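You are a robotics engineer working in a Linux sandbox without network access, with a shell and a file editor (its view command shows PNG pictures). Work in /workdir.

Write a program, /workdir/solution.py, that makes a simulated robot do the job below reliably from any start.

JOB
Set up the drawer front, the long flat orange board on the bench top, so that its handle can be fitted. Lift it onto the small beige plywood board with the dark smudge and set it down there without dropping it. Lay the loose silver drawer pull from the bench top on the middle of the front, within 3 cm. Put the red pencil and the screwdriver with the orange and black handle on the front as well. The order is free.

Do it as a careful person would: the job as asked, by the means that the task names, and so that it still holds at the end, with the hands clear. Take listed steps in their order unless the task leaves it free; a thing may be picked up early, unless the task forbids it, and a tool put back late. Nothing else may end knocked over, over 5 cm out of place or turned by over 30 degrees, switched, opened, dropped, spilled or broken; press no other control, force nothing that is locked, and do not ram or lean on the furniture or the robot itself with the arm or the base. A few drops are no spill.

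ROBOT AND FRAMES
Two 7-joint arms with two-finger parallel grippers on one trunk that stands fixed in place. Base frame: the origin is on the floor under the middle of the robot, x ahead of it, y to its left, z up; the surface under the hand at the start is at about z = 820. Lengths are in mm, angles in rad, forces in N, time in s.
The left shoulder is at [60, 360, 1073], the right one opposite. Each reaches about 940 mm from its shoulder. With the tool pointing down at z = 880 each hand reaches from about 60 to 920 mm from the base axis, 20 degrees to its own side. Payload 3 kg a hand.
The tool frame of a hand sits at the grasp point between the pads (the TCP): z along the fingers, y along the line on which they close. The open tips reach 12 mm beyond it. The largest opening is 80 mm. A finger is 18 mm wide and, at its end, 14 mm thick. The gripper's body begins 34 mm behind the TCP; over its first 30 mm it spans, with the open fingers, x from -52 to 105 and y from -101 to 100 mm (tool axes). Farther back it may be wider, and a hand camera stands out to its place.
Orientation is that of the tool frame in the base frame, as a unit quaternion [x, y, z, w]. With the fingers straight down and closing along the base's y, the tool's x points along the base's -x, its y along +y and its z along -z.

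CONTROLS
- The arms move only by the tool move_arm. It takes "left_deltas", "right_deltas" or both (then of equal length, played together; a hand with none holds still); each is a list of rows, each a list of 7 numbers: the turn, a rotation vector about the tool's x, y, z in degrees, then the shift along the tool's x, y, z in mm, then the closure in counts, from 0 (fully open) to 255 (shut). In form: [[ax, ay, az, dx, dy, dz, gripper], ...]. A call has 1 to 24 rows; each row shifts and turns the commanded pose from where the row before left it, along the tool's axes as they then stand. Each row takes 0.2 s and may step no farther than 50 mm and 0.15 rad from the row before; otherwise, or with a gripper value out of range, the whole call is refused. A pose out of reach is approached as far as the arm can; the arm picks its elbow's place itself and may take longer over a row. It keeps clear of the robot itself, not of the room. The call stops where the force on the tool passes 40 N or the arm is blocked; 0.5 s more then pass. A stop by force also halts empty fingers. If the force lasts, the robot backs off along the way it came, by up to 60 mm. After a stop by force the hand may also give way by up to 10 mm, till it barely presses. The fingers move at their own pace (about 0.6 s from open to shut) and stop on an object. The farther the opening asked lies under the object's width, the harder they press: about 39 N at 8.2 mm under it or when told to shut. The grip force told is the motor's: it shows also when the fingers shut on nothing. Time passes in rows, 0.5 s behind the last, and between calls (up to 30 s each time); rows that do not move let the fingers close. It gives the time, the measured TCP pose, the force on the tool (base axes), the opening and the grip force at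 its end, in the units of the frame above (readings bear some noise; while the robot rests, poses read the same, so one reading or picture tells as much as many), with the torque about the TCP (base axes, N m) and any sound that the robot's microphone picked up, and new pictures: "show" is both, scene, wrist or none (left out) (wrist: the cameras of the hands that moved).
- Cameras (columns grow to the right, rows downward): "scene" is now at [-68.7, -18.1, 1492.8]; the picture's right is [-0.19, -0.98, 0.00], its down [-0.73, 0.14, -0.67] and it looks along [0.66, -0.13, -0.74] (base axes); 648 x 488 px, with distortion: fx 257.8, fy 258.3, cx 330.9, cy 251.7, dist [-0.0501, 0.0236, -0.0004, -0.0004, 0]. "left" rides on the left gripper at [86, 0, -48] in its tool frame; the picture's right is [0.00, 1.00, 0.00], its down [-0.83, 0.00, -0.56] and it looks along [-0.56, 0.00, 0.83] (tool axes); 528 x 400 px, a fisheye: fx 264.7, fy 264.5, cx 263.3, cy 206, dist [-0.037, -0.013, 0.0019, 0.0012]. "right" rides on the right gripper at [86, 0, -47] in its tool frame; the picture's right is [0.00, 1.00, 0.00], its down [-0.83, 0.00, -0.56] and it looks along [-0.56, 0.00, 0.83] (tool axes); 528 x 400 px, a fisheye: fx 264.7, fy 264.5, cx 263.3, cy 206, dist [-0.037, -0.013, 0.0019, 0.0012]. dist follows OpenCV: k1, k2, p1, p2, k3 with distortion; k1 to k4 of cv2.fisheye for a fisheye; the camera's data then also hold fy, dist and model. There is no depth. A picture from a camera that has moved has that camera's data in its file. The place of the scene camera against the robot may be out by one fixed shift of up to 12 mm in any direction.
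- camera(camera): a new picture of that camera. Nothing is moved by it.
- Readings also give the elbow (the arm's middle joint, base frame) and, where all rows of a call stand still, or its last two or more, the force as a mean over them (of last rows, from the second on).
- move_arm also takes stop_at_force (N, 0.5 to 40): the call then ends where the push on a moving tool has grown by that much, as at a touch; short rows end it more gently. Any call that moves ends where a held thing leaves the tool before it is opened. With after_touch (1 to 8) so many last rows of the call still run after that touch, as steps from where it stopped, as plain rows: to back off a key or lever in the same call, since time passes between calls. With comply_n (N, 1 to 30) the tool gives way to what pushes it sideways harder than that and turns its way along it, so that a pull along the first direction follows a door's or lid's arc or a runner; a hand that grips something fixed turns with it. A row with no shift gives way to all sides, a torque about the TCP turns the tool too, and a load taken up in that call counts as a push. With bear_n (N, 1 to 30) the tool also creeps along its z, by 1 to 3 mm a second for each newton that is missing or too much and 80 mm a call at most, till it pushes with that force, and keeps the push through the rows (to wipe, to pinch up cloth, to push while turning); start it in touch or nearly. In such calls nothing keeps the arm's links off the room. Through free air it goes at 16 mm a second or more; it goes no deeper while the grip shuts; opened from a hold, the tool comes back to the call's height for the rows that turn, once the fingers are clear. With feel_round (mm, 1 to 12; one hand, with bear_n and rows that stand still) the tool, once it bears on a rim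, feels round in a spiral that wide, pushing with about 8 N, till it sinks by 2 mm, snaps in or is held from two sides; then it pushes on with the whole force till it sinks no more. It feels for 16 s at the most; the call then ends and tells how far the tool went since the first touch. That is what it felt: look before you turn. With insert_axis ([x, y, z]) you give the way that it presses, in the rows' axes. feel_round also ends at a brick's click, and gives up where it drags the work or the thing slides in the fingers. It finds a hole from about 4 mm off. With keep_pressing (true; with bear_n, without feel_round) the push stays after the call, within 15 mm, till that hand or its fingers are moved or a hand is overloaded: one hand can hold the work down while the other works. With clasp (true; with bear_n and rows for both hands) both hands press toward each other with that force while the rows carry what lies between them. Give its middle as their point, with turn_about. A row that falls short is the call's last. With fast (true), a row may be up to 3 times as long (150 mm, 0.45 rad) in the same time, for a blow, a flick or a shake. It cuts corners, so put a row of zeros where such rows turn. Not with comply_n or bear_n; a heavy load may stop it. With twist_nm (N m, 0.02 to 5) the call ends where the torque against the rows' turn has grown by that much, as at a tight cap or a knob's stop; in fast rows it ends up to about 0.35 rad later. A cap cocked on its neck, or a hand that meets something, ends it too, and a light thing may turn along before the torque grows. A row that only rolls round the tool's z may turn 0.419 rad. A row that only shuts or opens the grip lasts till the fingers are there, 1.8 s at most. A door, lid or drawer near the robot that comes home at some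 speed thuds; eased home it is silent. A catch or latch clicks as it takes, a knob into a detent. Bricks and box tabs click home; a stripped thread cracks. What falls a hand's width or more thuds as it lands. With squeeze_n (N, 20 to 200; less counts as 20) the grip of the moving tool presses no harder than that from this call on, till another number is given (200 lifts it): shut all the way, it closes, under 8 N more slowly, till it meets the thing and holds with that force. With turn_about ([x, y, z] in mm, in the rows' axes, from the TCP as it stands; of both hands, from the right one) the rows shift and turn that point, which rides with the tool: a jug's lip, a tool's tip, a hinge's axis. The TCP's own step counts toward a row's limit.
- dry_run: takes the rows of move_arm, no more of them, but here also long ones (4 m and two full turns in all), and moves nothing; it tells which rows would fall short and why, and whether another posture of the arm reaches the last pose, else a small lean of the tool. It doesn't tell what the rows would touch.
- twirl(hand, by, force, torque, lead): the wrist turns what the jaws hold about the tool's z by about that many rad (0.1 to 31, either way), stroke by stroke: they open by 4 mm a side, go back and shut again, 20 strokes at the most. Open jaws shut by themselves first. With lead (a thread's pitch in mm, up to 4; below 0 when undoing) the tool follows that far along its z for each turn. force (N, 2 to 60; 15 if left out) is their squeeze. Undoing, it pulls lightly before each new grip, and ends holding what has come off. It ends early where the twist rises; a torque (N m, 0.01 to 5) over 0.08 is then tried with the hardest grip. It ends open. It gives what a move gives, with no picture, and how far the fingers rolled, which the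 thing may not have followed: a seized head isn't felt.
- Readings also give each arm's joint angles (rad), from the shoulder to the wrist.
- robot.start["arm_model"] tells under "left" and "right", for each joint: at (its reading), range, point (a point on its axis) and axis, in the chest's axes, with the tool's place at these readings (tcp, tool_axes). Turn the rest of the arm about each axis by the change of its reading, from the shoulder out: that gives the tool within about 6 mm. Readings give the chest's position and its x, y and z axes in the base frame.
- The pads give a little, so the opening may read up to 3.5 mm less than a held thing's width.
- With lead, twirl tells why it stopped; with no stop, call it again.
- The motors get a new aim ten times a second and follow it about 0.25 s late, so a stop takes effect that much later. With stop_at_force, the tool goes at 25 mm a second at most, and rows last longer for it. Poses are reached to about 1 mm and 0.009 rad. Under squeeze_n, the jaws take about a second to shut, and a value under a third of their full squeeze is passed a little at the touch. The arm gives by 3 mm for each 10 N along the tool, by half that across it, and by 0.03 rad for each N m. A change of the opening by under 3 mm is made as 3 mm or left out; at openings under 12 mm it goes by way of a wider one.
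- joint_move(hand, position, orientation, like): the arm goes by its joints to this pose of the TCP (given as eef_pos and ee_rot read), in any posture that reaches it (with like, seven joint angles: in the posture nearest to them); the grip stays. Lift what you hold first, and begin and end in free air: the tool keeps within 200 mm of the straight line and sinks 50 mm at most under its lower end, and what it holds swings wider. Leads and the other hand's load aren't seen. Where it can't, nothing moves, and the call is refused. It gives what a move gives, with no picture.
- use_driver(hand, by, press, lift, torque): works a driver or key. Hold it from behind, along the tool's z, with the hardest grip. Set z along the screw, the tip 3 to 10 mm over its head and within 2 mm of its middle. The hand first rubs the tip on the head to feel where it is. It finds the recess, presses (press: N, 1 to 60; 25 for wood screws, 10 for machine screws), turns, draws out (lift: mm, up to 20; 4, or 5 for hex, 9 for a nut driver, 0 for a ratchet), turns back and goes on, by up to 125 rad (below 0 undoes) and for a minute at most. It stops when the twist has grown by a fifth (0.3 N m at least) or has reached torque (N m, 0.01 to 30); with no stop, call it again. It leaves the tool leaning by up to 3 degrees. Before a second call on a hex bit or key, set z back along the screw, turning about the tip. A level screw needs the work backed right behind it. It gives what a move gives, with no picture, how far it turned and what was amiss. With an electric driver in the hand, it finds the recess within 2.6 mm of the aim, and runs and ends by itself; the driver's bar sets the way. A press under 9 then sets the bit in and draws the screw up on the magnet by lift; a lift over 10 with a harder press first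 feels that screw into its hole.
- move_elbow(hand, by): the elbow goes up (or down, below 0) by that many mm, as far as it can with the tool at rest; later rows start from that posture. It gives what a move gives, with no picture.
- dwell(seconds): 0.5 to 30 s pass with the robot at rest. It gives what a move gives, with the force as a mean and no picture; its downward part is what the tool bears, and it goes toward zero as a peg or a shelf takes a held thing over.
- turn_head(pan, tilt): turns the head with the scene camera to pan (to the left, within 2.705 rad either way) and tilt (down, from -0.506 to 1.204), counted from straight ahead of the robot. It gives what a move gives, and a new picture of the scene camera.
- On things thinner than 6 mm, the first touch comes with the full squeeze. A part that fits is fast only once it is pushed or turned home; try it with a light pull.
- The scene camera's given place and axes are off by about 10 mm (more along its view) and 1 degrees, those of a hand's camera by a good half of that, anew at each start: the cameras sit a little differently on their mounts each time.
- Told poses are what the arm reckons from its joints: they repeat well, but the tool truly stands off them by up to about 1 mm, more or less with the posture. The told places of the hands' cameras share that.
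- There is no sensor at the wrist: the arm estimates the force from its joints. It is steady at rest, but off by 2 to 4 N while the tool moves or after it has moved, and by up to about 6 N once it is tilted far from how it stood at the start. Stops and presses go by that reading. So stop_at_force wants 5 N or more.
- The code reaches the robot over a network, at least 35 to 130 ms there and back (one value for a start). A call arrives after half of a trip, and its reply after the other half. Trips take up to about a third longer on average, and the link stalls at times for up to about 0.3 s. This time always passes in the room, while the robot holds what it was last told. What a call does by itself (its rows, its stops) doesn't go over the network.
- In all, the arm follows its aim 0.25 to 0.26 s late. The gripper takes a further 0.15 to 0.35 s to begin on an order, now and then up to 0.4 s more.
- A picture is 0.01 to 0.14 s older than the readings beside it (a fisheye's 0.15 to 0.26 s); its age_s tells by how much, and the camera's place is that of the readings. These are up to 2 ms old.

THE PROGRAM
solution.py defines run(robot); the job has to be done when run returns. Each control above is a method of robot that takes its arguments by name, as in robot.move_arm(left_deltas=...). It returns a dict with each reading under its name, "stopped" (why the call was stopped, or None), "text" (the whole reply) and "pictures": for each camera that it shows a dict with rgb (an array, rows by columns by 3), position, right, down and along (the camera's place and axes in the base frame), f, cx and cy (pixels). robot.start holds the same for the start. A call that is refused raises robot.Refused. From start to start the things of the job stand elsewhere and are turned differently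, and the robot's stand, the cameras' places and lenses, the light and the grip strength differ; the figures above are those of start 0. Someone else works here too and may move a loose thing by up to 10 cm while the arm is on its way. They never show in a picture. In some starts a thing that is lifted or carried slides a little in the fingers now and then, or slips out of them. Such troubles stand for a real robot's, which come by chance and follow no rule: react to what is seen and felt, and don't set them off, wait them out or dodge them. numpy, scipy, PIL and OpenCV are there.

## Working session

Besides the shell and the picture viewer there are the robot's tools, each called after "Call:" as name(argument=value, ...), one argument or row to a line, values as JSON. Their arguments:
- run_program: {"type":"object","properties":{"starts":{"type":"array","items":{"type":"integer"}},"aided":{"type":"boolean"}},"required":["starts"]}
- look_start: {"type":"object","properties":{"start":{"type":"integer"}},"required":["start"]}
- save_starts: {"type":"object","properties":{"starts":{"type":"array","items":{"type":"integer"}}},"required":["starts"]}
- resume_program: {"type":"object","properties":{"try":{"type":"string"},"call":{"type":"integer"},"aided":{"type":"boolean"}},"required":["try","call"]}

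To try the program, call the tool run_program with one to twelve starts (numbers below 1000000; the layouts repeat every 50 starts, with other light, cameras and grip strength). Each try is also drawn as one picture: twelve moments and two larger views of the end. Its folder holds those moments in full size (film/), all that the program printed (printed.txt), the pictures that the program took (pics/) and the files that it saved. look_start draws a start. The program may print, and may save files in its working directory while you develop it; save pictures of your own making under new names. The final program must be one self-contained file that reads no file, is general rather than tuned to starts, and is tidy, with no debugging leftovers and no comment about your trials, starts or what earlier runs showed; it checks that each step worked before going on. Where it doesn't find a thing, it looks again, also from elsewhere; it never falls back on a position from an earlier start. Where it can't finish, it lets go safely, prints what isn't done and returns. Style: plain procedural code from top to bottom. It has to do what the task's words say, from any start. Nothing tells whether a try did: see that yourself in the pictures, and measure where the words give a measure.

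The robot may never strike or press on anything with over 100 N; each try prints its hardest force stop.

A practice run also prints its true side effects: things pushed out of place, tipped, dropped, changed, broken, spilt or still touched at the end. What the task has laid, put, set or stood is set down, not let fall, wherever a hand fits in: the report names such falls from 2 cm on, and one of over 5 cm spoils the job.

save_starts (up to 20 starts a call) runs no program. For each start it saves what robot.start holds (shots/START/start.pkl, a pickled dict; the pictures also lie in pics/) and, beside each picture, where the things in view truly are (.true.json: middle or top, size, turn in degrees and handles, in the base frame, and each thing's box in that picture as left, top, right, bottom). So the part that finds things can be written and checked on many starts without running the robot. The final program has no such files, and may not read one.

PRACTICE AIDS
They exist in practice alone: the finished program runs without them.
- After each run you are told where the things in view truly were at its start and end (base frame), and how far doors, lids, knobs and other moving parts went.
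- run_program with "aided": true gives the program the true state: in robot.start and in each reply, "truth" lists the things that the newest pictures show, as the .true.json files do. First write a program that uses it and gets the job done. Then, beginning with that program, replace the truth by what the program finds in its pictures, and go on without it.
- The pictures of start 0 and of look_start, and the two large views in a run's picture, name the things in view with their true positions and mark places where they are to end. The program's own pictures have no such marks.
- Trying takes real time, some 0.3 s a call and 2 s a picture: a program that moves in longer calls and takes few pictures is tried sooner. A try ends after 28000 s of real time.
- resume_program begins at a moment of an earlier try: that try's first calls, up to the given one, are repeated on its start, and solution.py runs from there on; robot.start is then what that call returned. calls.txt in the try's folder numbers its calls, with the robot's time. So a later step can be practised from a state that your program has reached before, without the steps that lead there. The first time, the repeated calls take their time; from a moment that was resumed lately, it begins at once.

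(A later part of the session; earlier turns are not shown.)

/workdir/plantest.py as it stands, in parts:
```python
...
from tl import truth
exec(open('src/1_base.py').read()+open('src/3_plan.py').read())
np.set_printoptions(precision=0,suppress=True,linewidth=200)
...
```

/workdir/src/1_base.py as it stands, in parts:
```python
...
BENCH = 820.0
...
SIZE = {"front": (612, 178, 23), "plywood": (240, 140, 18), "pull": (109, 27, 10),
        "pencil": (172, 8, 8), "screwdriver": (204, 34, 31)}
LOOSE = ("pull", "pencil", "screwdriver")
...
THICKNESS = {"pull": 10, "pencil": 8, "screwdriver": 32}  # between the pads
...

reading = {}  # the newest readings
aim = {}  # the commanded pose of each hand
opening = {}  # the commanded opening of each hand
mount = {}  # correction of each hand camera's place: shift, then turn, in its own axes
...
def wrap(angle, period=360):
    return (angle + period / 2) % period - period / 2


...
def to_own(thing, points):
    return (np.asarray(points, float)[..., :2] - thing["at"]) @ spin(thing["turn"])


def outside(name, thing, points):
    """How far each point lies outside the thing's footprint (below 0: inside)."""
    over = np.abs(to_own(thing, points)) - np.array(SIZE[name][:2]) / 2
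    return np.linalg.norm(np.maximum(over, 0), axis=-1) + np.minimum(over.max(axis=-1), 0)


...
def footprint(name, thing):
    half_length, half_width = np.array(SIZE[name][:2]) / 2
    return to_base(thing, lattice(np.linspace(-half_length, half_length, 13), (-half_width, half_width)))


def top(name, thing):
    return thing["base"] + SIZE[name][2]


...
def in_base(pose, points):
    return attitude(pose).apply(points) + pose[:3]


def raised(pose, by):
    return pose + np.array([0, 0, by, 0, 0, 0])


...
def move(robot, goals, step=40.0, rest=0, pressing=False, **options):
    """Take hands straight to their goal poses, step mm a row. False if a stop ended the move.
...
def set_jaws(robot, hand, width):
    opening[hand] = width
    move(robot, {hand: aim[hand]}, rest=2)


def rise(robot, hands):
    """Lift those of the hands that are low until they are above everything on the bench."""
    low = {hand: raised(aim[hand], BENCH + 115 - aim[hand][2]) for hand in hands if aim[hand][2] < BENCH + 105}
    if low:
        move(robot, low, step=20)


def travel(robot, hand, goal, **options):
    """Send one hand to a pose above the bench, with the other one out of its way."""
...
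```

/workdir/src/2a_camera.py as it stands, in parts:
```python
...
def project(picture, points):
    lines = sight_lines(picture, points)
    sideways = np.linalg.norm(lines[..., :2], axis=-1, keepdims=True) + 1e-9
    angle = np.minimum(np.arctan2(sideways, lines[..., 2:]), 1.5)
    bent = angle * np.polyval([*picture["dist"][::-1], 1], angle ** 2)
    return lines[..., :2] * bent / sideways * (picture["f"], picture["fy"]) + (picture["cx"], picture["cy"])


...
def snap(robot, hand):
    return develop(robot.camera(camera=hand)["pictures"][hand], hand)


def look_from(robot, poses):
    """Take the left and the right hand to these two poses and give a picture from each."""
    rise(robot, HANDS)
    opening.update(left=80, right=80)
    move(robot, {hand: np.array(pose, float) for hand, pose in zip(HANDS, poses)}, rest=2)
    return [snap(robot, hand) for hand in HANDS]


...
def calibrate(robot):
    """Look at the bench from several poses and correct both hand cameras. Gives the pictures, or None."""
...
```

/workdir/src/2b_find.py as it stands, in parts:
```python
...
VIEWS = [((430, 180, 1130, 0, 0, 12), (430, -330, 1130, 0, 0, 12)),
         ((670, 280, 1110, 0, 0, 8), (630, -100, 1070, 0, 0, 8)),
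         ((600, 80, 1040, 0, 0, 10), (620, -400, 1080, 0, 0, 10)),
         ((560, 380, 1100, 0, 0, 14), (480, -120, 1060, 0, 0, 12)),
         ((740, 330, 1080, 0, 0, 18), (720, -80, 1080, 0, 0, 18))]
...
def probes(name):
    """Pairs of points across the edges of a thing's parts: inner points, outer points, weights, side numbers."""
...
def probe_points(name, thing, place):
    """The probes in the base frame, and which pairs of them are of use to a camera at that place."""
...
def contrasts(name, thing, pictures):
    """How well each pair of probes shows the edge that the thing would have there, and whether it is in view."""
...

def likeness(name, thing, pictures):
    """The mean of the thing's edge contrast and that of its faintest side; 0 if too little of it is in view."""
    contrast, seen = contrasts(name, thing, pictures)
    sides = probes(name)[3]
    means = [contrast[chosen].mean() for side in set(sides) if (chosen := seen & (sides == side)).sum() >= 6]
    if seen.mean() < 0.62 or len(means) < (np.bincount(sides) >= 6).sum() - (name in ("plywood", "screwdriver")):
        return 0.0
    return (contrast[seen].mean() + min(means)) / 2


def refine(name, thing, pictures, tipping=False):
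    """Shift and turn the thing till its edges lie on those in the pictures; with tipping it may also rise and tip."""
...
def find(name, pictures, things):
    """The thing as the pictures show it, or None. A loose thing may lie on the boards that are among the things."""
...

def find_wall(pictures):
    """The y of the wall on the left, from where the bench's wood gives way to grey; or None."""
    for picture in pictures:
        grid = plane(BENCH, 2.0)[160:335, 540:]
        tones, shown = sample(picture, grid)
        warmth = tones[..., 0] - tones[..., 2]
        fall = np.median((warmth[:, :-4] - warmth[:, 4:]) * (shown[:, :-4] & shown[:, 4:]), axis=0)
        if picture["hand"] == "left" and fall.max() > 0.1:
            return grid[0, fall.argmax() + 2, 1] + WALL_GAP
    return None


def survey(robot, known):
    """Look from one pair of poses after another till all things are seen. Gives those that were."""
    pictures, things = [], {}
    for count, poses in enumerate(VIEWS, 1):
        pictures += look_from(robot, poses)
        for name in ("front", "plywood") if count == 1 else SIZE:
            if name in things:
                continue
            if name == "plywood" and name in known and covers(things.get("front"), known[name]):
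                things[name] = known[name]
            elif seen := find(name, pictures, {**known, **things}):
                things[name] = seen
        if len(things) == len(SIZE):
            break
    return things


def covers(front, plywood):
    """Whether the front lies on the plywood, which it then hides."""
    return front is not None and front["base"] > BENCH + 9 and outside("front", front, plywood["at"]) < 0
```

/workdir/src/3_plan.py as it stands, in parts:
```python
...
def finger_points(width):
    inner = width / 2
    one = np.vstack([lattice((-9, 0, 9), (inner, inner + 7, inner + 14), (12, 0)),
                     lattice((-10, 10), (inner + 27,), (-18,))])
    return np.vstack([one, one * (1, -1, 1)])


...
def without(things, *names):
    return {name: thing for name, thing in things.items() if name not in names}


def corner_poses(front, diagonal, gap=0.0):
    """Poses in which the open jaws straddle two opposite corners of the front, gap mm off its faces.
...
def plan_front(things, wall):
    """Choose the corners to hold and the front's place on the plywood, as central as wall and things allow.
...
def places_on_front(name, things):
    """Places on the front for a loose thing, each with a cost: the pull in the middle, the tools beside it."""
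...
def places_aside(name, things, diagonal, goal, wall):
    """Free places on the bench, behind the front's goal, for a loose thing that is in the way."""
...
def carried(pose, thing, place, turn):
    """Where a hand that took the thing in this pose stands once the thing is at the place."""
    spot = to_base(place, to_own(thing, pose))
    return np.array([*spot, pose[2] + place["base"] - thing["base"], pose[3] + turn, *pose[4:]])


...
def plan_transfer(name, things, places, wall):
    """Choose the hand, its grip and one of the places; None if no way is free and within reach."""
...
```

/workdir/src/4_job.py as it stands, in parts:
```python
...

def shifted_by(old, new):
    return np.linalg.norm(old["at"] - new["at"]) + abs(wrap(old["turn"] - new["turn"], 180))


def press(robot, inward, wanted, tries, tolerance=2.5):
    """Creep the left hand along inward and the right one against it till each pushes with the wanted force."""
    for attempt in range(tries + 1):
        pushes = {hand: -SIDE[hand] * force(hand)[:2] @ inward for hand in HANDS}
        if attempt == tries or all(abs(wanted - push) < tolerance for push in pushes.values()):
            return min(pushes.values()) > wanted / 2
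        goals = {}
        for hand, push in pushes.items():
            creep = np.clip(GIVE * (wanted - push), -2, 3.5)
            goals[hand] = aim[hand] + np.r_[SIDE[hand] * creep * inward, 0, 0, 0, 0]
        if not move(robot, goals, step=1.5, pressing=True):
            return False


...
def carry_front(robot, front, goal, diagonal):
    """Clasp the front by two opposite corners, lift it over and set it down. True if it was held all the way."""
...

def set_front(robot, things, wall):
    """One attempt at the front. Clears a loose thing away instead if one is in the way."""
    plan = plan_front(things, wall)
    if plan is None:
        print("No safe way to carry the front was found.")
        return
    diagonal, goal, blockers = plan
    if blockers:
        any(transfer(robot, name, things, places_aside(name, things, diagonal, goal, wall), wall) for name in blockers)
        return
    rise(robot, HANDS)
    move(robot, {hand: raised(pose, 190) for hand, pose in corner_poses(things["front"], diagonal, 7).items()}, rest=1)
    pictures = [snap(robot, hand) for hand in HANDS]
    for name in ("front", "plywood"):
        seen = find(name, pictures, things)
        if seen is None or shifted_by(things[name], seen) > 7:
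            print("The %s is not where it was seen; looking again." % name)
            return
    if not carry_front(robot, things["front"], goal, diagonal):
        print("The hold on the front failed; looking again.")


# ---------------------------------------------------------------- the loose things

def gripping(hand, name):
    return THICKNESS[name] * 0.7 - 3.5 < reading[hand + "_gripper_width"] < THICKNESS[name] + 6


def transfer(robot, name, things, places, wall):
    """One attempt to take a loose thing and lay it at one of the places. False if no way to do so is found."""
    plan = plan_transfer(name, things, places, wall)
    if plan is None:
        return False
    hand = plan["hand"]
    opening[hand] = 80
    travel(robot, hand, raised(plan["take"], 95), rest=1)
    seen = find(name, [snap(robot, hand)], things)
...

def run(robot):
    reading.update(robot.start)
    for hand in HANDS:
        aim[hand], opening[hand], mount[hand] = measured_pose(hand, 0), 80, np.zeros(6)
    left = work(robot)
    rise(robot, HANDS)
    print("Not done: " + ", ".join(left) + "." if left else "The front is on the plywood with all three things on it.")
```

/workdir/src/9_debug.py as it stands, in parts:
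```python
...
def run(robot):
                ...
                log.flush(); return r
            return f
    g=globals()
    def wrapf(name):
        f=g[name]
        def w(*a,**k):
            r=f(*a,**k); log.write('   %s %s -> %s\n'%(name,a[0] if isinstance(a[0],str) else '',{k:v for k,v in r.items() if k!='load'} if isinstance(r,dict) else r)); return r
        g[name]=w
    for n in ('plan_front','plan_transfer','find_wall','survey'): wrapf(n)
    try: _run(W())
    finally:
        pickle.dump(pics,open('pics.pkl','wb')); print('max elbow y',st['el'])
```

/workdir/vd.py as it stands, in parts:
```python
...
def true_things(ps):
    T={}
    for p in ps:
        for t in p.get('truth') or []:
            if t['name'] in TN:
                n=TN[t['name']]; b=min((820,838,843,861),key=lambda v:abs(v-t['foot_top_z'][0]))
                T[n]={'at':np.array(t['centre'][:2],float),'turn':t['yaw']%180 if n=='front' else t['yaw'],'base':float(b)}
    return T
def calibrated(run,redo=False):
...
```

```bash
cd /workdir && python3 - <<'E'
s=open('src/2b_find.py').read()
s=s.replace('''def find_wall(''','''def shifted_by(old, new):
    return np.linalg.norm(old["at"] - new["at"]) + abs(wrap(old["turn"] - new["turn"], 180))


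def still_there(name, thing, pictures):
    """Whether those edges of a board that the pictures show are where they were."""
    seen = refine(name, thing, pictures)
    return shifted_by(thing, seen) < 8 and likeness(name, seen, pictures, whole=False) > 0.25


def find_wall(''')
s=s.replace('''def likeness(name, thing, pictures):''','''def likeness(name, thing, pictures, whole=True):''')
s=s.replace('''    if seen.mean() < 0.62 or len(means) < (np.bincount(sides) >= 6).sum() - (name in ("plywood", "screwdriver")):
''','''    hidden = (np.bincount(sides) >= 6).sum() - len(means)
    if not means or whole and (seen.mean() < 0.62 or hidden > (name in ("plywood", "screwdriver"))):
''')
a=s.index('def survey')
s=s[:a]+'''def covers(front, plywood):
    """Whether the front rests on the plywood, which it then hides."""
    return front["base"] > BENCH + 4 and outside("front", front, footprint("plywood", plywood)).min() < 0


def survey(robot, known):
    """Look from one pair of poses after another till all things are seen. Gives those that were."""
    pictures, things = look_from(robot, VIEWS[0]), {}
    for poses in VIEWS[1:]:
        pictures += look_from(robot, poses)
        for name in [name for name in SIZE if name not in things]:
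            if name == "plywood" and name in known and "front" in things and covers(things["front"], known[name]):
                things[name] = known[name]
            elif seen := find(name, pictures, {**known, **things}):
                things[name] = seen
        if len(things) == len(SIZE):
            break
    return things


'''
open('src/2b_find.py','w').write(s)

s=open('src/4_job.py').read()
a=s.index('def shifted_by'); b=s.index('def press')
s=s[:a]+s[b:]
s=s.replace('''        seen = find(name, pictures, things)
        if seen is None or shifted_by(things[name], seen) > 7:
''','''        if not still_there(name, things[name], pictures):
''').replace('''7).items()}, rest=1)''','''7).items()}, rest=2)''')
a=s.index('def transfer(')
s=s[:a]+'''def pick_up(robot, name, things, plan):
    """Come down on a loose thing in stages, looking at it each time, and grip it. True if it is then held."""
    hand, take, thing = plan["hand"], plan["take"], things[name]
    opening[hand] = 80
    if not travel(robot, hand, raised(take, 95)):
        return False
    for height in (95, max(50, BENCH + 92 - take[2]) if name != "screwdriver" else 50):
        move(robot, {hand: raised(take, height)}, step=15, rest=2)
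        seen = find(name, [snap(robot, hand)], dict(things, **{name: thing}))
        if seen is None or shifted_by(thing, seen) > 15:
            print("The %s is not where it was seen; looking again." % name)
            return False
        seen["turn"] = thing["turn"] + wrap(seen["turn"] - thing["turn"], 180)
        take, thing = carried(take, thing, seen, seen["turn"] - thing["turn"]), seen
    set_jaws(robot, hand, plan["width"])
    move(robot, {hand: raised(take, 40)}, step=10)
    move(robot, {hand: take}, step=3.5, stop_at_force=7)
    if aim[hand][2] > take[2] + 4:
        print("The fingers met something above the %s; looking again." % name)
        return False
    set_jaws(robot, hand, 0)
    if not gripping(hand, name):
        print("The fingers missed the %s; looking again." % name)
        set_jaws(robot, hand, plan["width"])
        return False
    return True


def carry(robot, name, things, plan):
    """Take a held thing to above its place, just clear of what it passes over. True if it is still held there."""
    hand, put = plan["hand"], plan["put"]
    hang = plan["take"][2] - things[name]["base"]
    points = np.vstack([plan["load"], finger_points(THICKNESS[name])])
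    stops = np.linspace(aim[hand], put, 5)
    for start, end in zip(stops, stops[1:]):
        swept = np.vstack([in_base(pose, points) for pose in np.linspace(start, end, 8)])
        height = hang + 8 + max([BENCH + 15] + [top(other, thing) for other, thing in without(things, name).items()
                                                if outside(other, thing, swept).min() < 15])
        for pose, step in ((start, 10), (end, 16)):
            goal = raised(pose, height - pose[2])
            if np.abs(goal - aim[hand]).max() > 0.5 and not (move(robot, {hand: goal}, step) and gripping(hand, name)):
                return False
    return True


def transfer(robot, name, things, places, wall):
    """One attempt to take a loose thing and lay it at one of the places. False if no way to do so is found."""
    plan = plan_transfer(name, things, places, wall)
    if plan is None:
        return False
    hand = plan["hand"]
    if pick_up(robot, name, things, plan):
        if carry(robot, name, things, plan):
            move(robot, {hand: plan["put"]}, step=2, stop_at_force=6)
        else:
            print("The %s was not carried to its place; looking again." % name)
            if reading[hand + "_gripper_width"] > 2:
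                move(robot, {hand: raised(aim[hand], plan["take"][2] - aim[hand][2])}, step=3, stop_at_force=6)
        set_jaws(robot, hand, plan["width"])
    rise(robot, [hand])
    return True


# ---------------------------------------------------------------- the job

def is_done(name, things):
    if not {name, "front", "plywood"} <= things.keys():
        return False
    thing, front = things[name], things["front"]
    if front["slope"] or front["base"] != top("plywood", things["plywood"]):
        return False
    if name == "front":
        return True
    if thing["base"] != top("front", front):
        return False
    if name == "pull":
        return np.linalg.norm(thing["at"] - front["at"]) < 18
    return outside("front", front, footprint(name, thing)).max() < 0


def do_next(robot, left, things, wall):
    """One attempt at the first open step that can be done. False if there is none."""
    if "front" in left:
        return "front" in things and "plywood" in things and set_front(robot, things, wall)
    return any(transfer(robot, name, things, places_on_front(name, things), wall) for name in left if name in things)


def work(robot):
    """Look, do the next open step, and look again, until all is seen in place. Gives what is left to do."""
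    left = ["front", *LOOSE]
    pictures = calibrate(robot)
    wall = pictures and find_wall(pictures)
    if wall is None:
        print("The bench top and its left end were not made out.")
        return left
    known, idle = {}, 0
    for attempts_left in range(ATTEMPTS, -1, -1):
        things = survey(robot, known)
        known.update(things)
        left = [name for name in ("front", *LOOSE) if not is_done(name, things)]
        if not left or not attempts_left:
            break
        idle = 0 if do_next(robot, left, things, wall) else idle + 1
        if idle == 2:
            print("What is left is not seen, or can't be reached safely.")
            break
    return left


'''+s[s.index('def run(robot)'):]
a=s.index('def set_front'); b=s.index('# ---------------------------------------------------------------- the loose')
s=s[:a]+'''def set_front(robot, things, wall):
    """One attempt at the front, or at clearing a loose thing out of its way. False if no way to do so is found."""
    plan = plan_front(things, wall)
    if plan is None:
        return False
    diagonal, goal, blockers = plan
    if blockers:
        return any(transfer(robot, name, things, places_aside(name, things, diagonal, goal, wall), wall)
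                   for name in blockers)
    pictures = look_from(robot, [raised(pose, 190) for pose in corner_poses(things["front"], diagonal, 7).values()])
    if not all(still_there(name, things[name], pictures) for name in ("front", "plywood")):
        print("A board is not where it was seen; looking again.")
    elif not carry_front(robot, things["front"], goal, diagonal):
        print("The hold on the front failed; looking again.")
    return True


'''+s[b:]
s=s.replace('''for height in (95, max(50, BENCH + 92 - take[2]) if name != "screwdriver" else 50):''','''for height in (95, 50):''')
open('src/4_job.py','w').write(s)
s=open('src/1_base.py').read()
s=s.replace('''

reading = {}''','''
ATTEMPTS = 16  # steps that are tried in all

reading = {}''')
open('src/1_base.py','w').write(s)

s=open('src/9_debug.py').read()
s=s.replace("for n in ('plan_front','plan_transfer','find_wall','survey'): wrapf(n)","""for n in ('plan_front','plan_transfer','find_wall','still_there'): wrapf(n)
    f0=g['find']
    def f1(name,ps,th):
        r=f0(name,ps,th); e=''
        if r is not None and name in last: e='err %s %.1f'%(to_own({'at':last[name][:2],'turn':last[name][3]},r['at']),wrap(r['turn']-last[name][3],180))
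        log.write('   FIND %s %d %s\\n'%(name,len(ps),'None' if r is None else '%.2f %s %.0f z%.0f %s'%(likeness(name,r,ps),r['at'],r['turn'],r['base'],e))); return r
    g['find']=f1""")
s=s.replace("pickle.dump(pics,open('pics.pkl','wb'));","pickle.dump(pics,open('pics.pkl','wb')); pickle.dump(mount,open('mount.pkl','wb'));")
open('src/9_debug.py','w').write(s)
E
cat > build.sh <<'E'
#!/bin/sh
cd /workdir; cat src/1_base.py src/2a_camera.py src/2b_find.py src/3_plan.py src/4_job.py > solution.py
[ "$1" = final ] || cat src/9_debug.py >> solution.py
python3 -c "import ast;ast.parse(open('solution.py').read())"; wc -l solution.py
E
chmod +x build.sh; ./build.sh
```

```text
969 solution.py
```

Call:
run_program(
  starts=[0,2,5,8],
  aided=true,
)

```text
start 0: the program ran to its end; ended at 515 s after 269 calls; force stops 0; side effects: none; picture: runs/014_start0/film.png
truly, at the start (base frame, mm): taped drawer front middle [520.0, -330.0, 831.0], turned -90.0 degrees; plywood board middle [556.0, 193.0, 829.0], turned -60.0 degrees; drawer pull middle [747.0, -58.0, 825.0], turned -90.0 degrees; pencil middle [765.0, 155.0, 824.0], turned -74.0 degrees; cross screwdriver middle [870.0, 331.0, 835.0], turned 27.0 degrees
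truly, at the end (base frame, mm): taped drawer front middle [559.0, 188.0, 849.0], turned -89.0 degrees; plywood board middle [557.0, 193.0, 829.0], turned -60.0 degrees; drawer pull middle [559.0, 184.0, 866.0], turned -89.0 degrees; pencil middle [564.0, 15.0, 865.0], turned -89.0 degrees; cross screwdriver middle [560.0, 365.0, 876.0], turned 90.0 degrees
truly, parts that move: drill chuck turns from 0 (shut) to 360 (open) degrees: 0 at the start, 0 to 0 on the way, 0 at the end; second runner screw slides from 0 (shut) to 12 (open) mm: 0 at the start, 0 to 0 on the way, 0 at the end; third runner screw slides from 0 (shut) to 12 (open) mm: 0 at the start, 0 to 0 on the way, 0 at the end; first runner screw slides from 0 (shut) to 12 (open) mm: 0 at the start, 0 to 0 on the way, 0 at the end; drill battery release button turns from 0 (shut) to 12 (open) degrees: -0 at the start, -0 to -0 on the way, -0 at the end
The screwdriver is not where it was seen; looking again.
The screwdriver is not where it was seen; looking again.
The screwdriver is not where it was seen; looking again.
The screwdriver is not where it was seen; looking again.
The screwdriver is not where it was seen; looking again.
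The screwdriver is not where it was seen; looking again.
The screwdriver is not where it was seen; looking again.
The screwdriver is not where it was seen; looking again.
The screwdriver is not where it was seen; looking again.
The screwdriver is not where it was seen; looking again.
The front is on the plywood with all three things on it.
max elbow y 383.9

start 2: the program ran to its end; ended at 223 s after 136 calls; force stops 0; side effects: none; picture: runs/014_start2/film.png
truly, at the start (base frame, mm): taped drawer front middle [473.0, -362.0, 831.0], turned -94.0 degrees; plywood board middle [487.0, 135.0, 829.0], turned -90.0 degrees; drawer pull middle [599.0, 56.0, 825.0], turned -90.0 degrees; pencil middle [710.0, 194.0, 824.0], turned -8.0 degrees; cross screwdriver middle [782.0, 328.0, 835.0], turned -134.0 degrees; first runner screw middle [695.0, -440.0, 847.0], slid to 0.0 (shut 0.0, open 12.0)
truly, at the end (base frame, mm): taped drawer front middle [480.0, 134.0, 849.0], turned -102.0 degrees; plywood board middle [487.0, 135.0, 829.0], turned -90.0 degrees; drawer pull middle [484.0, 137.0, 866.0], turned -101.0 degrees; pencil middle [448.0, -35.0, 865.0], turned -101.0 degrees; cross screwdriver middle [518.0, 313.0, 876.0], turned 108.0 degrees; drill chuck middle [1008.0, -172.0, 1021.0], turned to 0.0 degrees (shut 0.0, open 360.0); first runner screw middle [695.0, -440.0, 847.0], slid to 0.0 (shut 0.0, open 12.0)
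truly, parts that move: first runner screw slides from 0 (shut) to 12 (open) mm: 0 at the start, 0 to 0 on the way, 0 at the end; second runner screw slides from 0 (shut) to 12 (open) mm: 0 at the start, 0 to 0 on the way, 0 at the end; drill chuck turns from 0 (shut) to 360 (open) degrees: 0 at the start, 0 to 0 on the way, 0 at the end; drill battery release button turns from 0 (shut) to 12 (open) degrees: -0 at the start, -0 to -0 on the way, -0 at the end; drill trigger slides from 0 (shut) to 8 (open) mm: -0 at the start, -0 to -0 on the way, -0 at the end; first nail slides from 0 (shut) to 14 (open) mm: 0 at the start, 0 to 0 on the way, 0 at the end; direction switch slides from 0 (shut) to 8 (open) mm: 0 at the start, 0 to 0 on the way, 0 at the end; third runner screw slides from 0 (shut) to 12 (open) mm: 0 at the start, 0 to 0 on the way, 0 at the end
The front is on the plywood with all three things on it.
max elbow y 467.9

start 5: the program ran to its end; ended at 550 s after 295 calls; force stops 0; side effects: none; picture: runs/014_start5/film.png
truly, at the start (base frame, mm): taped drawer front middle [520.0, -330.0, 831.0], turned -90.0 degrees; plywood board middle [591.0, 170.0, 829.0], turned 3.0 degrees; drawer pull middle [795.0, 21.0, 825.0], turned -90.0 degrees; pencil middle [750.0, 200.0, 824.0], turned -90.0 degrees; cross screwdriver middle [787.0, 383.0, 835.0], turned 20.0 degrees
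truly, at the end (base frame, mm): taped drawer front middle [590.0, 168.0, 849.0], turned -85.0 degrees; plywood board middle [591.0, 171.0, 829.0], turned 3.0 degrees; drawer pull middle [593.0, 170.0, 866.0], turned -82.0 degrees; pencil middle [606.0, -4.0, 865.0], turned -85.0 degrees; cross screwdriver middle [787.0, 383.0, 835.0], turned 20.0 degrees
truly, parts that move: first runner screw slides from 0 (shut) to 12 (open) mm: 0 at the start, 0 to 0 on the way, 0 at the end; drill chuck turns from 0 (shut) to 360 (open) degrees: 0 at the start, 0 to 0 on the way, 0 at the end; second runner screw slides from 0 (shut) to 12 (open) mm: 0 at the start, 0 to 0 on the way, 0 at the end; third runner screw slides from 0 (shut) to 12 (open) mm: 0 at the start, 0 to 0 on the way, 0 at the end; spare battery release button turns from 0 (shut) to 12 (open) degrees: -0 at the start, -0 to -0 on the way, -0 at the end
The screwdriver is not where it was seen; looking again.
The screwdriver is not where it was seen; looking again.
The screwdriver is not where it was seen; looking again.
The screwdriver is not where it was seen; looking again.
The screwdriver is not where it was seen; looking again.
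The screwdriver is not where it was seen; looking again.
The screwdriver is not where it was seen; looking again.
The screwdriver is not where it was seen; looking again.
The screwdriver is not where it was seen; looking again.
The screwdriver is not where it was seen; looking again.
The screwdriver is not where it was seen; looking again.
The screwdriver is not where it was seen; looking again.
The screwdriver is not where it was seen; looking again.
Not done: screwdriver.
max elbow y 386.9

start 8: the program ran to its end; ended at 239 s after 136 calls; force stops 0; side effects: none; picture: runs/014_start8/film.png
truly, at the start (base frame, mm): taped drawer front middle [561.0, -316.0, 831.0], turned 93.0 degrees; plywood board middle [558.0, 162.0, 829.0], turned 86.0 degrees; drawer pull middle [694.0, -210.0, 825.0], turned -90.0 degrees; pencil middle [743.0, 327.0, 824.0], turned 73.0 degrees; cross screwdriver middle [850.0, 397.0, 835.0], turned -109.0 degrees
truly, at the end (base frame, mm): taped drawer front middle [555.0, 160.0, 849.0], turned 90.0 degrees; drawer pull middle [557.0, 157.0, 866.0], turned -89.0 degrees; pencil middle [556.0, -23.0, 865.0], turned 91.0 degrees; cross screwdriver middle [557.0, 342.0, 876.0], turned -89.0 degrees
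truly, parts that move: drill chuck turns from 0 (shut) to 360 (open) degrees: 0 at the start, 0 to 0 on the way, 0 at the end; second runner screw slides from 0 (shut) to 12 (open) mm: 0 at the start, 0 to 0 on the way, 0 at the end; third runner screw slides from 0 (shut) to 12 (open) mm: 0 at the start, 0 to 0 on the way, 0 at the end; first runner screw slides from 0 (shut) to 12 (open) mm: 0 at the start, 0 to 0 on the way, 0 at the end; drill battery release button turns from 0 (shut) to 12 (open) degrees: -0 at the start, -0 to -0 on the way, -0 at the end
The front is on the plywood with all three things on it.
max elbow y 411.9
```

```bash
cd /workdir; grep -E "FIND|TRUTH|still" runs/014_start0/log.txt | cut -c1-120 | awk '/screwdriver/ || NR<45' | head -90; ls runs/014_start5/pics/*.png | sed -n 34,44p; grep -n "cam" runs/014_start5/log.txt | sed -n 30,40p
```

```text
   TRUTH front [ 520. -330.  831.  -90.    0.]
   TRUTH plywood [556. 193. 829. -60.   0.]
   TRUTH pull [747. -58. 825. -90.   0.]
   TRUTH pencil [765. 155. 824. -74.   0.]
   TRUTH screwdriver [870. 331. 835.  27.   0.]
   FIND front 4 0.60 [ 522.9 -330.1] 90 z820 err [0.1 2.9] 0.0
   FIND plywood 4 0.69 [555.3 192.2] 120 z820 err [ 0.4 -1.1] 0.4
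   FIND pull 4 0.47 [747.1 -57. ] 270 z820 err [-1.   0.1] -0.0
   FIND pencil 4 0.64 [765.6 149.8] 106 z820 err [ 5.2 -0.8] 0.1
   FIND screwdriver 4 0.50 [869.  329.7] 27 z820 err [-1.5 -0.7] -0.2
   still_there front -> True
   still_there plywood -> True
   TRUTH front [559. 188. 849. -89.   0.]
   FIND front 4 0.73 [559.7 188. ] 91 z838 err [-0.   0.7] -0.5
   FIND pull 4 0.47 [747.3 -56.8] 270 z820 err [-1.2  0.3] 0.2
   FIND pencil 4 0.64 [765.6 149.5] 106 z820 err [ 5.4 -0.9] 0.1
   FIND screwdriver 4 0.49 [869.6 329.1] 27 z820 err [-1.2 -1.5] -0.4
   FIND pull 1 0.58 [746.8 -56.3] 270 z820 err [-1.7 -0.2] 0.1
   FIND pull 1 0.55 [746.4 -55.6] 270 z820 err [-2.4 -0.6] -0.3
   TRUTH pull [559. 184. 866. -89.   0.]
   FIND front 4 0.74 [559.4 188.3] 90 z838 err [-0.3  0.4] -0.5
   FIND pull 4 0.57 [557.1 184.6] 271 z861 err [-0.6 -1.9] 0.2
   FIND pencil 4 0.62 [765.4 149.6] 106 z820 err [ 5.3 -1.1] 0.0
   FIND screwdriver 4 0.50 [868.3 329.5] 27 z820 err [-2.2 -0.6] -0.3
   FIND pencil 1 0.86 [765.9 148.7] 106 z820 err [ 6.3 -0.8] -0.3
   FIND pencil 1 0.86 [766.5 147.7] 106 z820 err [ 7.4 -0.6] -0.4
   TRUTH pencil [564.  15. 865. -89.   0.]
   FIND front 4 0.72 [560.  188.4] 90 z838 err [-0.4  1. ] -0.7
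   FIND pull 4 0.57 [557.1 184.6] 271 z861 err [-0.6 -1.9] 0.4
   FIND pencil 4 0.72 [564.4  11.6] 91 z861 err [3.4 0.3] -0.3
   FIND screwdriver 4 0.48 [870.1 330.2] 27 z820 err [-0.3 -0.8] -0.5
   FIND screwdriver 1 0.50 [870.4 331. ] 27 z820 err [ 0.4 -0.2] -0.2
   FIND screwdriver 1 None
   FIND front 4 0.73 [559.7 188.1] 90 z838 err [-0.   0.8] -0.6
   FIND pull 4 0.58 [557.3 184.6] 271 z861 err [-0.7 -1.7] 0.4
   FIND pencil 4 0.71 [564.8  10.3] 91 z861 err [4.7 0.7] -0.3
   FIND screwdriver 4 0.50 [869.5 329.9] 27 z820 err [-1.  -0.7] -0.0
   FIND screwdriver 1 0.51 [870.5 331. ] 27 z820 err [ 0.5 -0.3] -0.2
   FIND screwdriver 1 None
   FIND front 4 0.73 [559.5 187.9] 90 z838 err [0.1 0.4] -0.5
   FIND pull 4 0.59 [557.3 184.8] 271 z861 err [-0.8 -1.7] 0.3
   FIND pencil 4 0.72 [564.5  10.6] 91 z861 err [4.4 0.5] -0.4
   FIND screwdriver 4 0.50 [868.5 329.9] 27 z820 err [-1.8 -0.3] -0.2
   FIND screwdriver 1 0.51 [870.6 331.2] 27 z820 err [ 0.6 -0.1] -0.3
   FIND screwdriver 1 None
   FIND screwdriver 4 0.50 [869.  329.2] 27 z820 err [-1.7 -1.1] -0.2
   FIND screwdriver 1 0.49 [870.6 331. ] 27 z820 err [ 0.5 -0.3] -0.1
   FIND screwdriver 1 None
   FIND screwdriver 4 0.48 [869.4 329.3] 27 z820 err [-1.3 -1.3] -0.3
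   FIND screwdriver 1 0.51 [870.4 331.2] 27 z820 err [ 0.5 -0. ] -0.2
   FIND screwdriver 1 None
   FIND screwdriver 4 0.51 [868.6 329.2] 27 z820 err [-2.  -0.9] -0.3
   FIND screwdriver 1 0.49 [870.7 331. ] 27 z820 err [ 0.6 -0.3] -0.1
   FIND screwdriver 1 None
   FIND screwdriver 4 0.48 [869.5 329.6] 27 z820 err [-1.1 -1. ] -0.1
   FIND screwdriver 1 0.50 [870.3 331.1] 27 z820 err [ 0.3 -0.1] -0.2
   FIND screwdriver 1 None
   FIND screwdriver 4 0.50 [868.7 329.6] 27 z820 err [-1.8 -0.7] -0.3
   FIND screwdriver 1 0.52 [870.5 331. ] 27 z820 err [ 0.5 -0.3] -0.2
   FIND screwdriver 1 None
   FIND screwdriver 4 0.50 [868.8 329.6] 27 z820 err [-1.7 -0.7] 0.0
   FIND screwdriver 1 0.52 [870.2 331.1] 27 z820 err [ 0.2 -0. ] -0.2
   FIND screwdriver 1 None
   FIND screwdriver 4 0.49 [869.4 329.7] 27 z820 err [-1.1 -0.9] -0.3
   FIND screwdriver 1 0.51 [870.5 331. ] 27 z820 err [ 0.4 -0.2] -0.2
   FIND screwdriver 1 None
   FIND screwdriver 4 0.48 [869.4 330. ] 27 z820 err [-1.  -0.7] 0.0
   FIND screwdriver 1 0.51 [870.3 330.8] 27 z820 err [ 0.2 -0.3] -0.3
   FIND screwdriver 1 0.37 [872.1 331.9] 27 z820 err [ 2.3 -0.2] 0.1
   TRUTH screwdriver [560. 365. 876.  90.   0.]
   FIND screwdriver 4 0.72 [560.2 362.4] 89 z861 err [-2.6 -0.2] -0.6
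runs/014_start5/pics/120_left.png
runs/014_start5/pics/121_right.png
runs/014_start5/pics/126_left.png
runs/014_start5/pics/128_left.png
runs/014_start5/pics/146_left.png
runs/014_start5/pics/147_right.png
runs/014_start5/pics/149_left.png
runs/014_start5/pics/150_right.png
runs/014_start5/pics/155_left.png
runs/014_start5/pics/157_left.png
runs/014_start5/pics/160_left.png
125:98 cam right survey/look_from/snap
127:100 cam left survey/look_from/snap
128:101 cam right survey/look_from/snap
137:105 cam left transfer/pick_up/snap
140:107 cam left transfer/pick_up/snap
156:122 cam left survey/look_from/snap
158:123 cam right survey/look_from/snap
160:125 cam left survey/look_from/snap
161:126 cam right survey/look_from/snap
170:130 cam left transfer/pick_up/snap
173:132 cam left transfer/pick_up/snap
```

```bash
cd /workdir && cat > t_probe.py <<'E'
from vd import *
# t_probe.py name run:file ...
name=sys.argv[1]; ims=[]
for a in sys.argv[2:]:
    run,f=a.split(':'); P=calibrated('runs/'+run); k=[i for i,p in enumerate(P) if os.path.basename(p['file']).startswith(f)][0]; p=P[k]
    t=refine(name,true_things(P[:k+1])[name],[p]); c,seen=contrasts(name,t,[p]); sides=probes(name)[3]
    print(a,'%.2f'%likeness(name,t,[p]),'seen %.2f'%seen.mean(),{int(s):(int((seen&(sides==s)).sum()),round(float(c[seen&(sides==s)].mean()),2)) for s in set(sides) if (seen&(sides==s)).any()})
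    im=p['rgb'][:,:,::-1].copy(); im[p['free']==0,1]//=2; px=project(p,probe_points(name,t,eye(p)[0])[0])
    for q,col in zip(px,((0,255,0),(255,100,0))):
        for u in q: cv2.circle(im,tuple(np.int32(u)),0,col,-1)
    ims.append(im)
while len(ims)%3: ims.append(ims[0]*0)
cv2.imwrite('v/a.png',np.vstack([np.hstack(ims[i:i+3]) for i in range(0,len(ims),3)]))
E
python3 t_probe.py screwdriver 014_start5:149 014_start5:155 014_start5:157; grep -h "FIND" runs/014_start{2,8}/log.txt | grep " 1 "; grep -n "ely4[4-9]" runs/014_start2/log.txt | cut -c1-150 | head
```

```text
014_start5:149 0.59 seen 1.00 {0: (24, 0.71), 1: (12, 0.67), 2: (24, 0.56), 3: (12, 0.74), 4: (10, 0.8), 5: (10, 0.77), 6: (10, 0.81), 7: (10, 0.79), 8: (36, 0.53), 9: (2, 0.14), 10: (36, 0.57), 11: (2, 0.87)}
014_start5:155 0.47 seen 1.00 {0: (24, 0.8), 1: (12, 0.22), 2: (24, 0.68), 3: (12, 0.8), 4: (10, 0.75), 5: (10, 0.7), 6: (10, 0.78), 7: (10, 0.39), 8: (36, 0.82), 9: (2, 0.33), 10: (36, 0.8), 11: (2, 0.95)}
014_start5:157 0.30 seen 1.00 {0: (24, 0.79), 1: (12, 0.03), 2: (24, 0.7), 3: (12, 0.5), 4: (10, 0.64), 5: (10, 0.48), 6: (10, 0.69), 7: (10, -0.03), 8: (36, 0.79), 9: (2, 0.08), 10: (36, 0.83), 11: (2, 0.75)}
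   FIND pull 1 0.55 [598.4  53.9] 268 z820 err [ 2.1 -0.6] -1.5
   FIND pull 1 0.53 [598.8  53.4] 269 z820 err [ 2.6 -0.2] -1.1
   FIND pencil 1 0.82 [717.8 192.1] 172 z820 err [ 8.  -0.8] -0.1
   FIND pencil 1 0.82 [717.8 192.2] 172 z820 err [ 7.9 -0.7] -0.1
   FIND screwdriver 1 0.79 [784. 329.] 225 z820 err [-2.1  0.7] -0.8
   FIND screwdriver 1 0.79 [784.5 329.4] 225 z820 err [-2.7  0.8] -0.7
   FIND pull 1 0.51 [ 693.7 -207.2] 270 z820 err [-2.8 -0.3] -0.1
   FIND pull 1 0.45 [ 693.9 -207.4] 270 z820 err [-2.6 -0.1] -0.3
   FIND pencil 1 0.85 [743.2 330.3] 73 z820 err [3.2 0.8] -0.5
   FIND pencil 1 0.84 [743.2 330.2] 73 z820 err [3.1 0.8] -0.4
   FIND screwdriver 1 0.81 [850.2 398.5] 250 z820 err [-1.4 -0.3] -0.6
   FIND screwdriver 1 0.79 [849.9 397.9] 250 z820 err [-0.8 -0.4] -0.5
162:124 207.4 transfer/carry l [745.  338.1 885.8  16.2  -0.    0. ] F[ 1.   0.7 -2. ] w32.8 q57[ 1.6 -0.5  1.   0.6] ely445 
163:125 209.0 transfer/carry l [674.5 314.3 886.5 -13.1  -0.    0. ] F[-0.2  0.4 -0.7] w32.8 q57[ 1.9 -0.6  0.8  0.2] ely458 
164:126 210.5 transfer/carry l [603.4 290.7 886.2 -42.2   0.1   0.2] F[ 1.4  1.2 -1.2] w32.8 q57[ 2.2 -0.6  0.8 -0.2] ely464 
165:127 212.1 transfer/carry l [533.  267.  887.  -71.6  -0.    0.2] F[ 0.6  0.4 -0.7] w32.8 q57[ 2.4 -0.7  0.7 -0.6] ely466 
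166:128 213.4 do_next/transfer l [533.3 267.  878.8 -71.4  -0.    0.2] F[-0.2  0.1  0.7] w32.8 q57[ 2.4 -0.7  0.7 -0.6] ely467 
167:129 214.8 transfer/set_jaws l [533.3 267.1 878.8 -71.4  -0.    0.2] F[0.  0.4 1.2] w49.8 q57[ 2.4 -0.7  0.7 -0.6] ely467 
168:130 215.9 transfer/rise l [532.8 267.7 937.  -71.4  -0.    0.2] F[ 0.9 -0.2 -1.2] w49.8 q57[ 2.4 -0.6  0.8 -0.6] ely464 
169:131 219.9 survey/look_from l [ 431.4  179.9 1132.3    0.1   -0.1   12.1] F[-0.5  0.5  0.3] w79.8 q57[ 2.2 -0.2  1.5  0.7] ely466 | r [ 429.8 -328.
```

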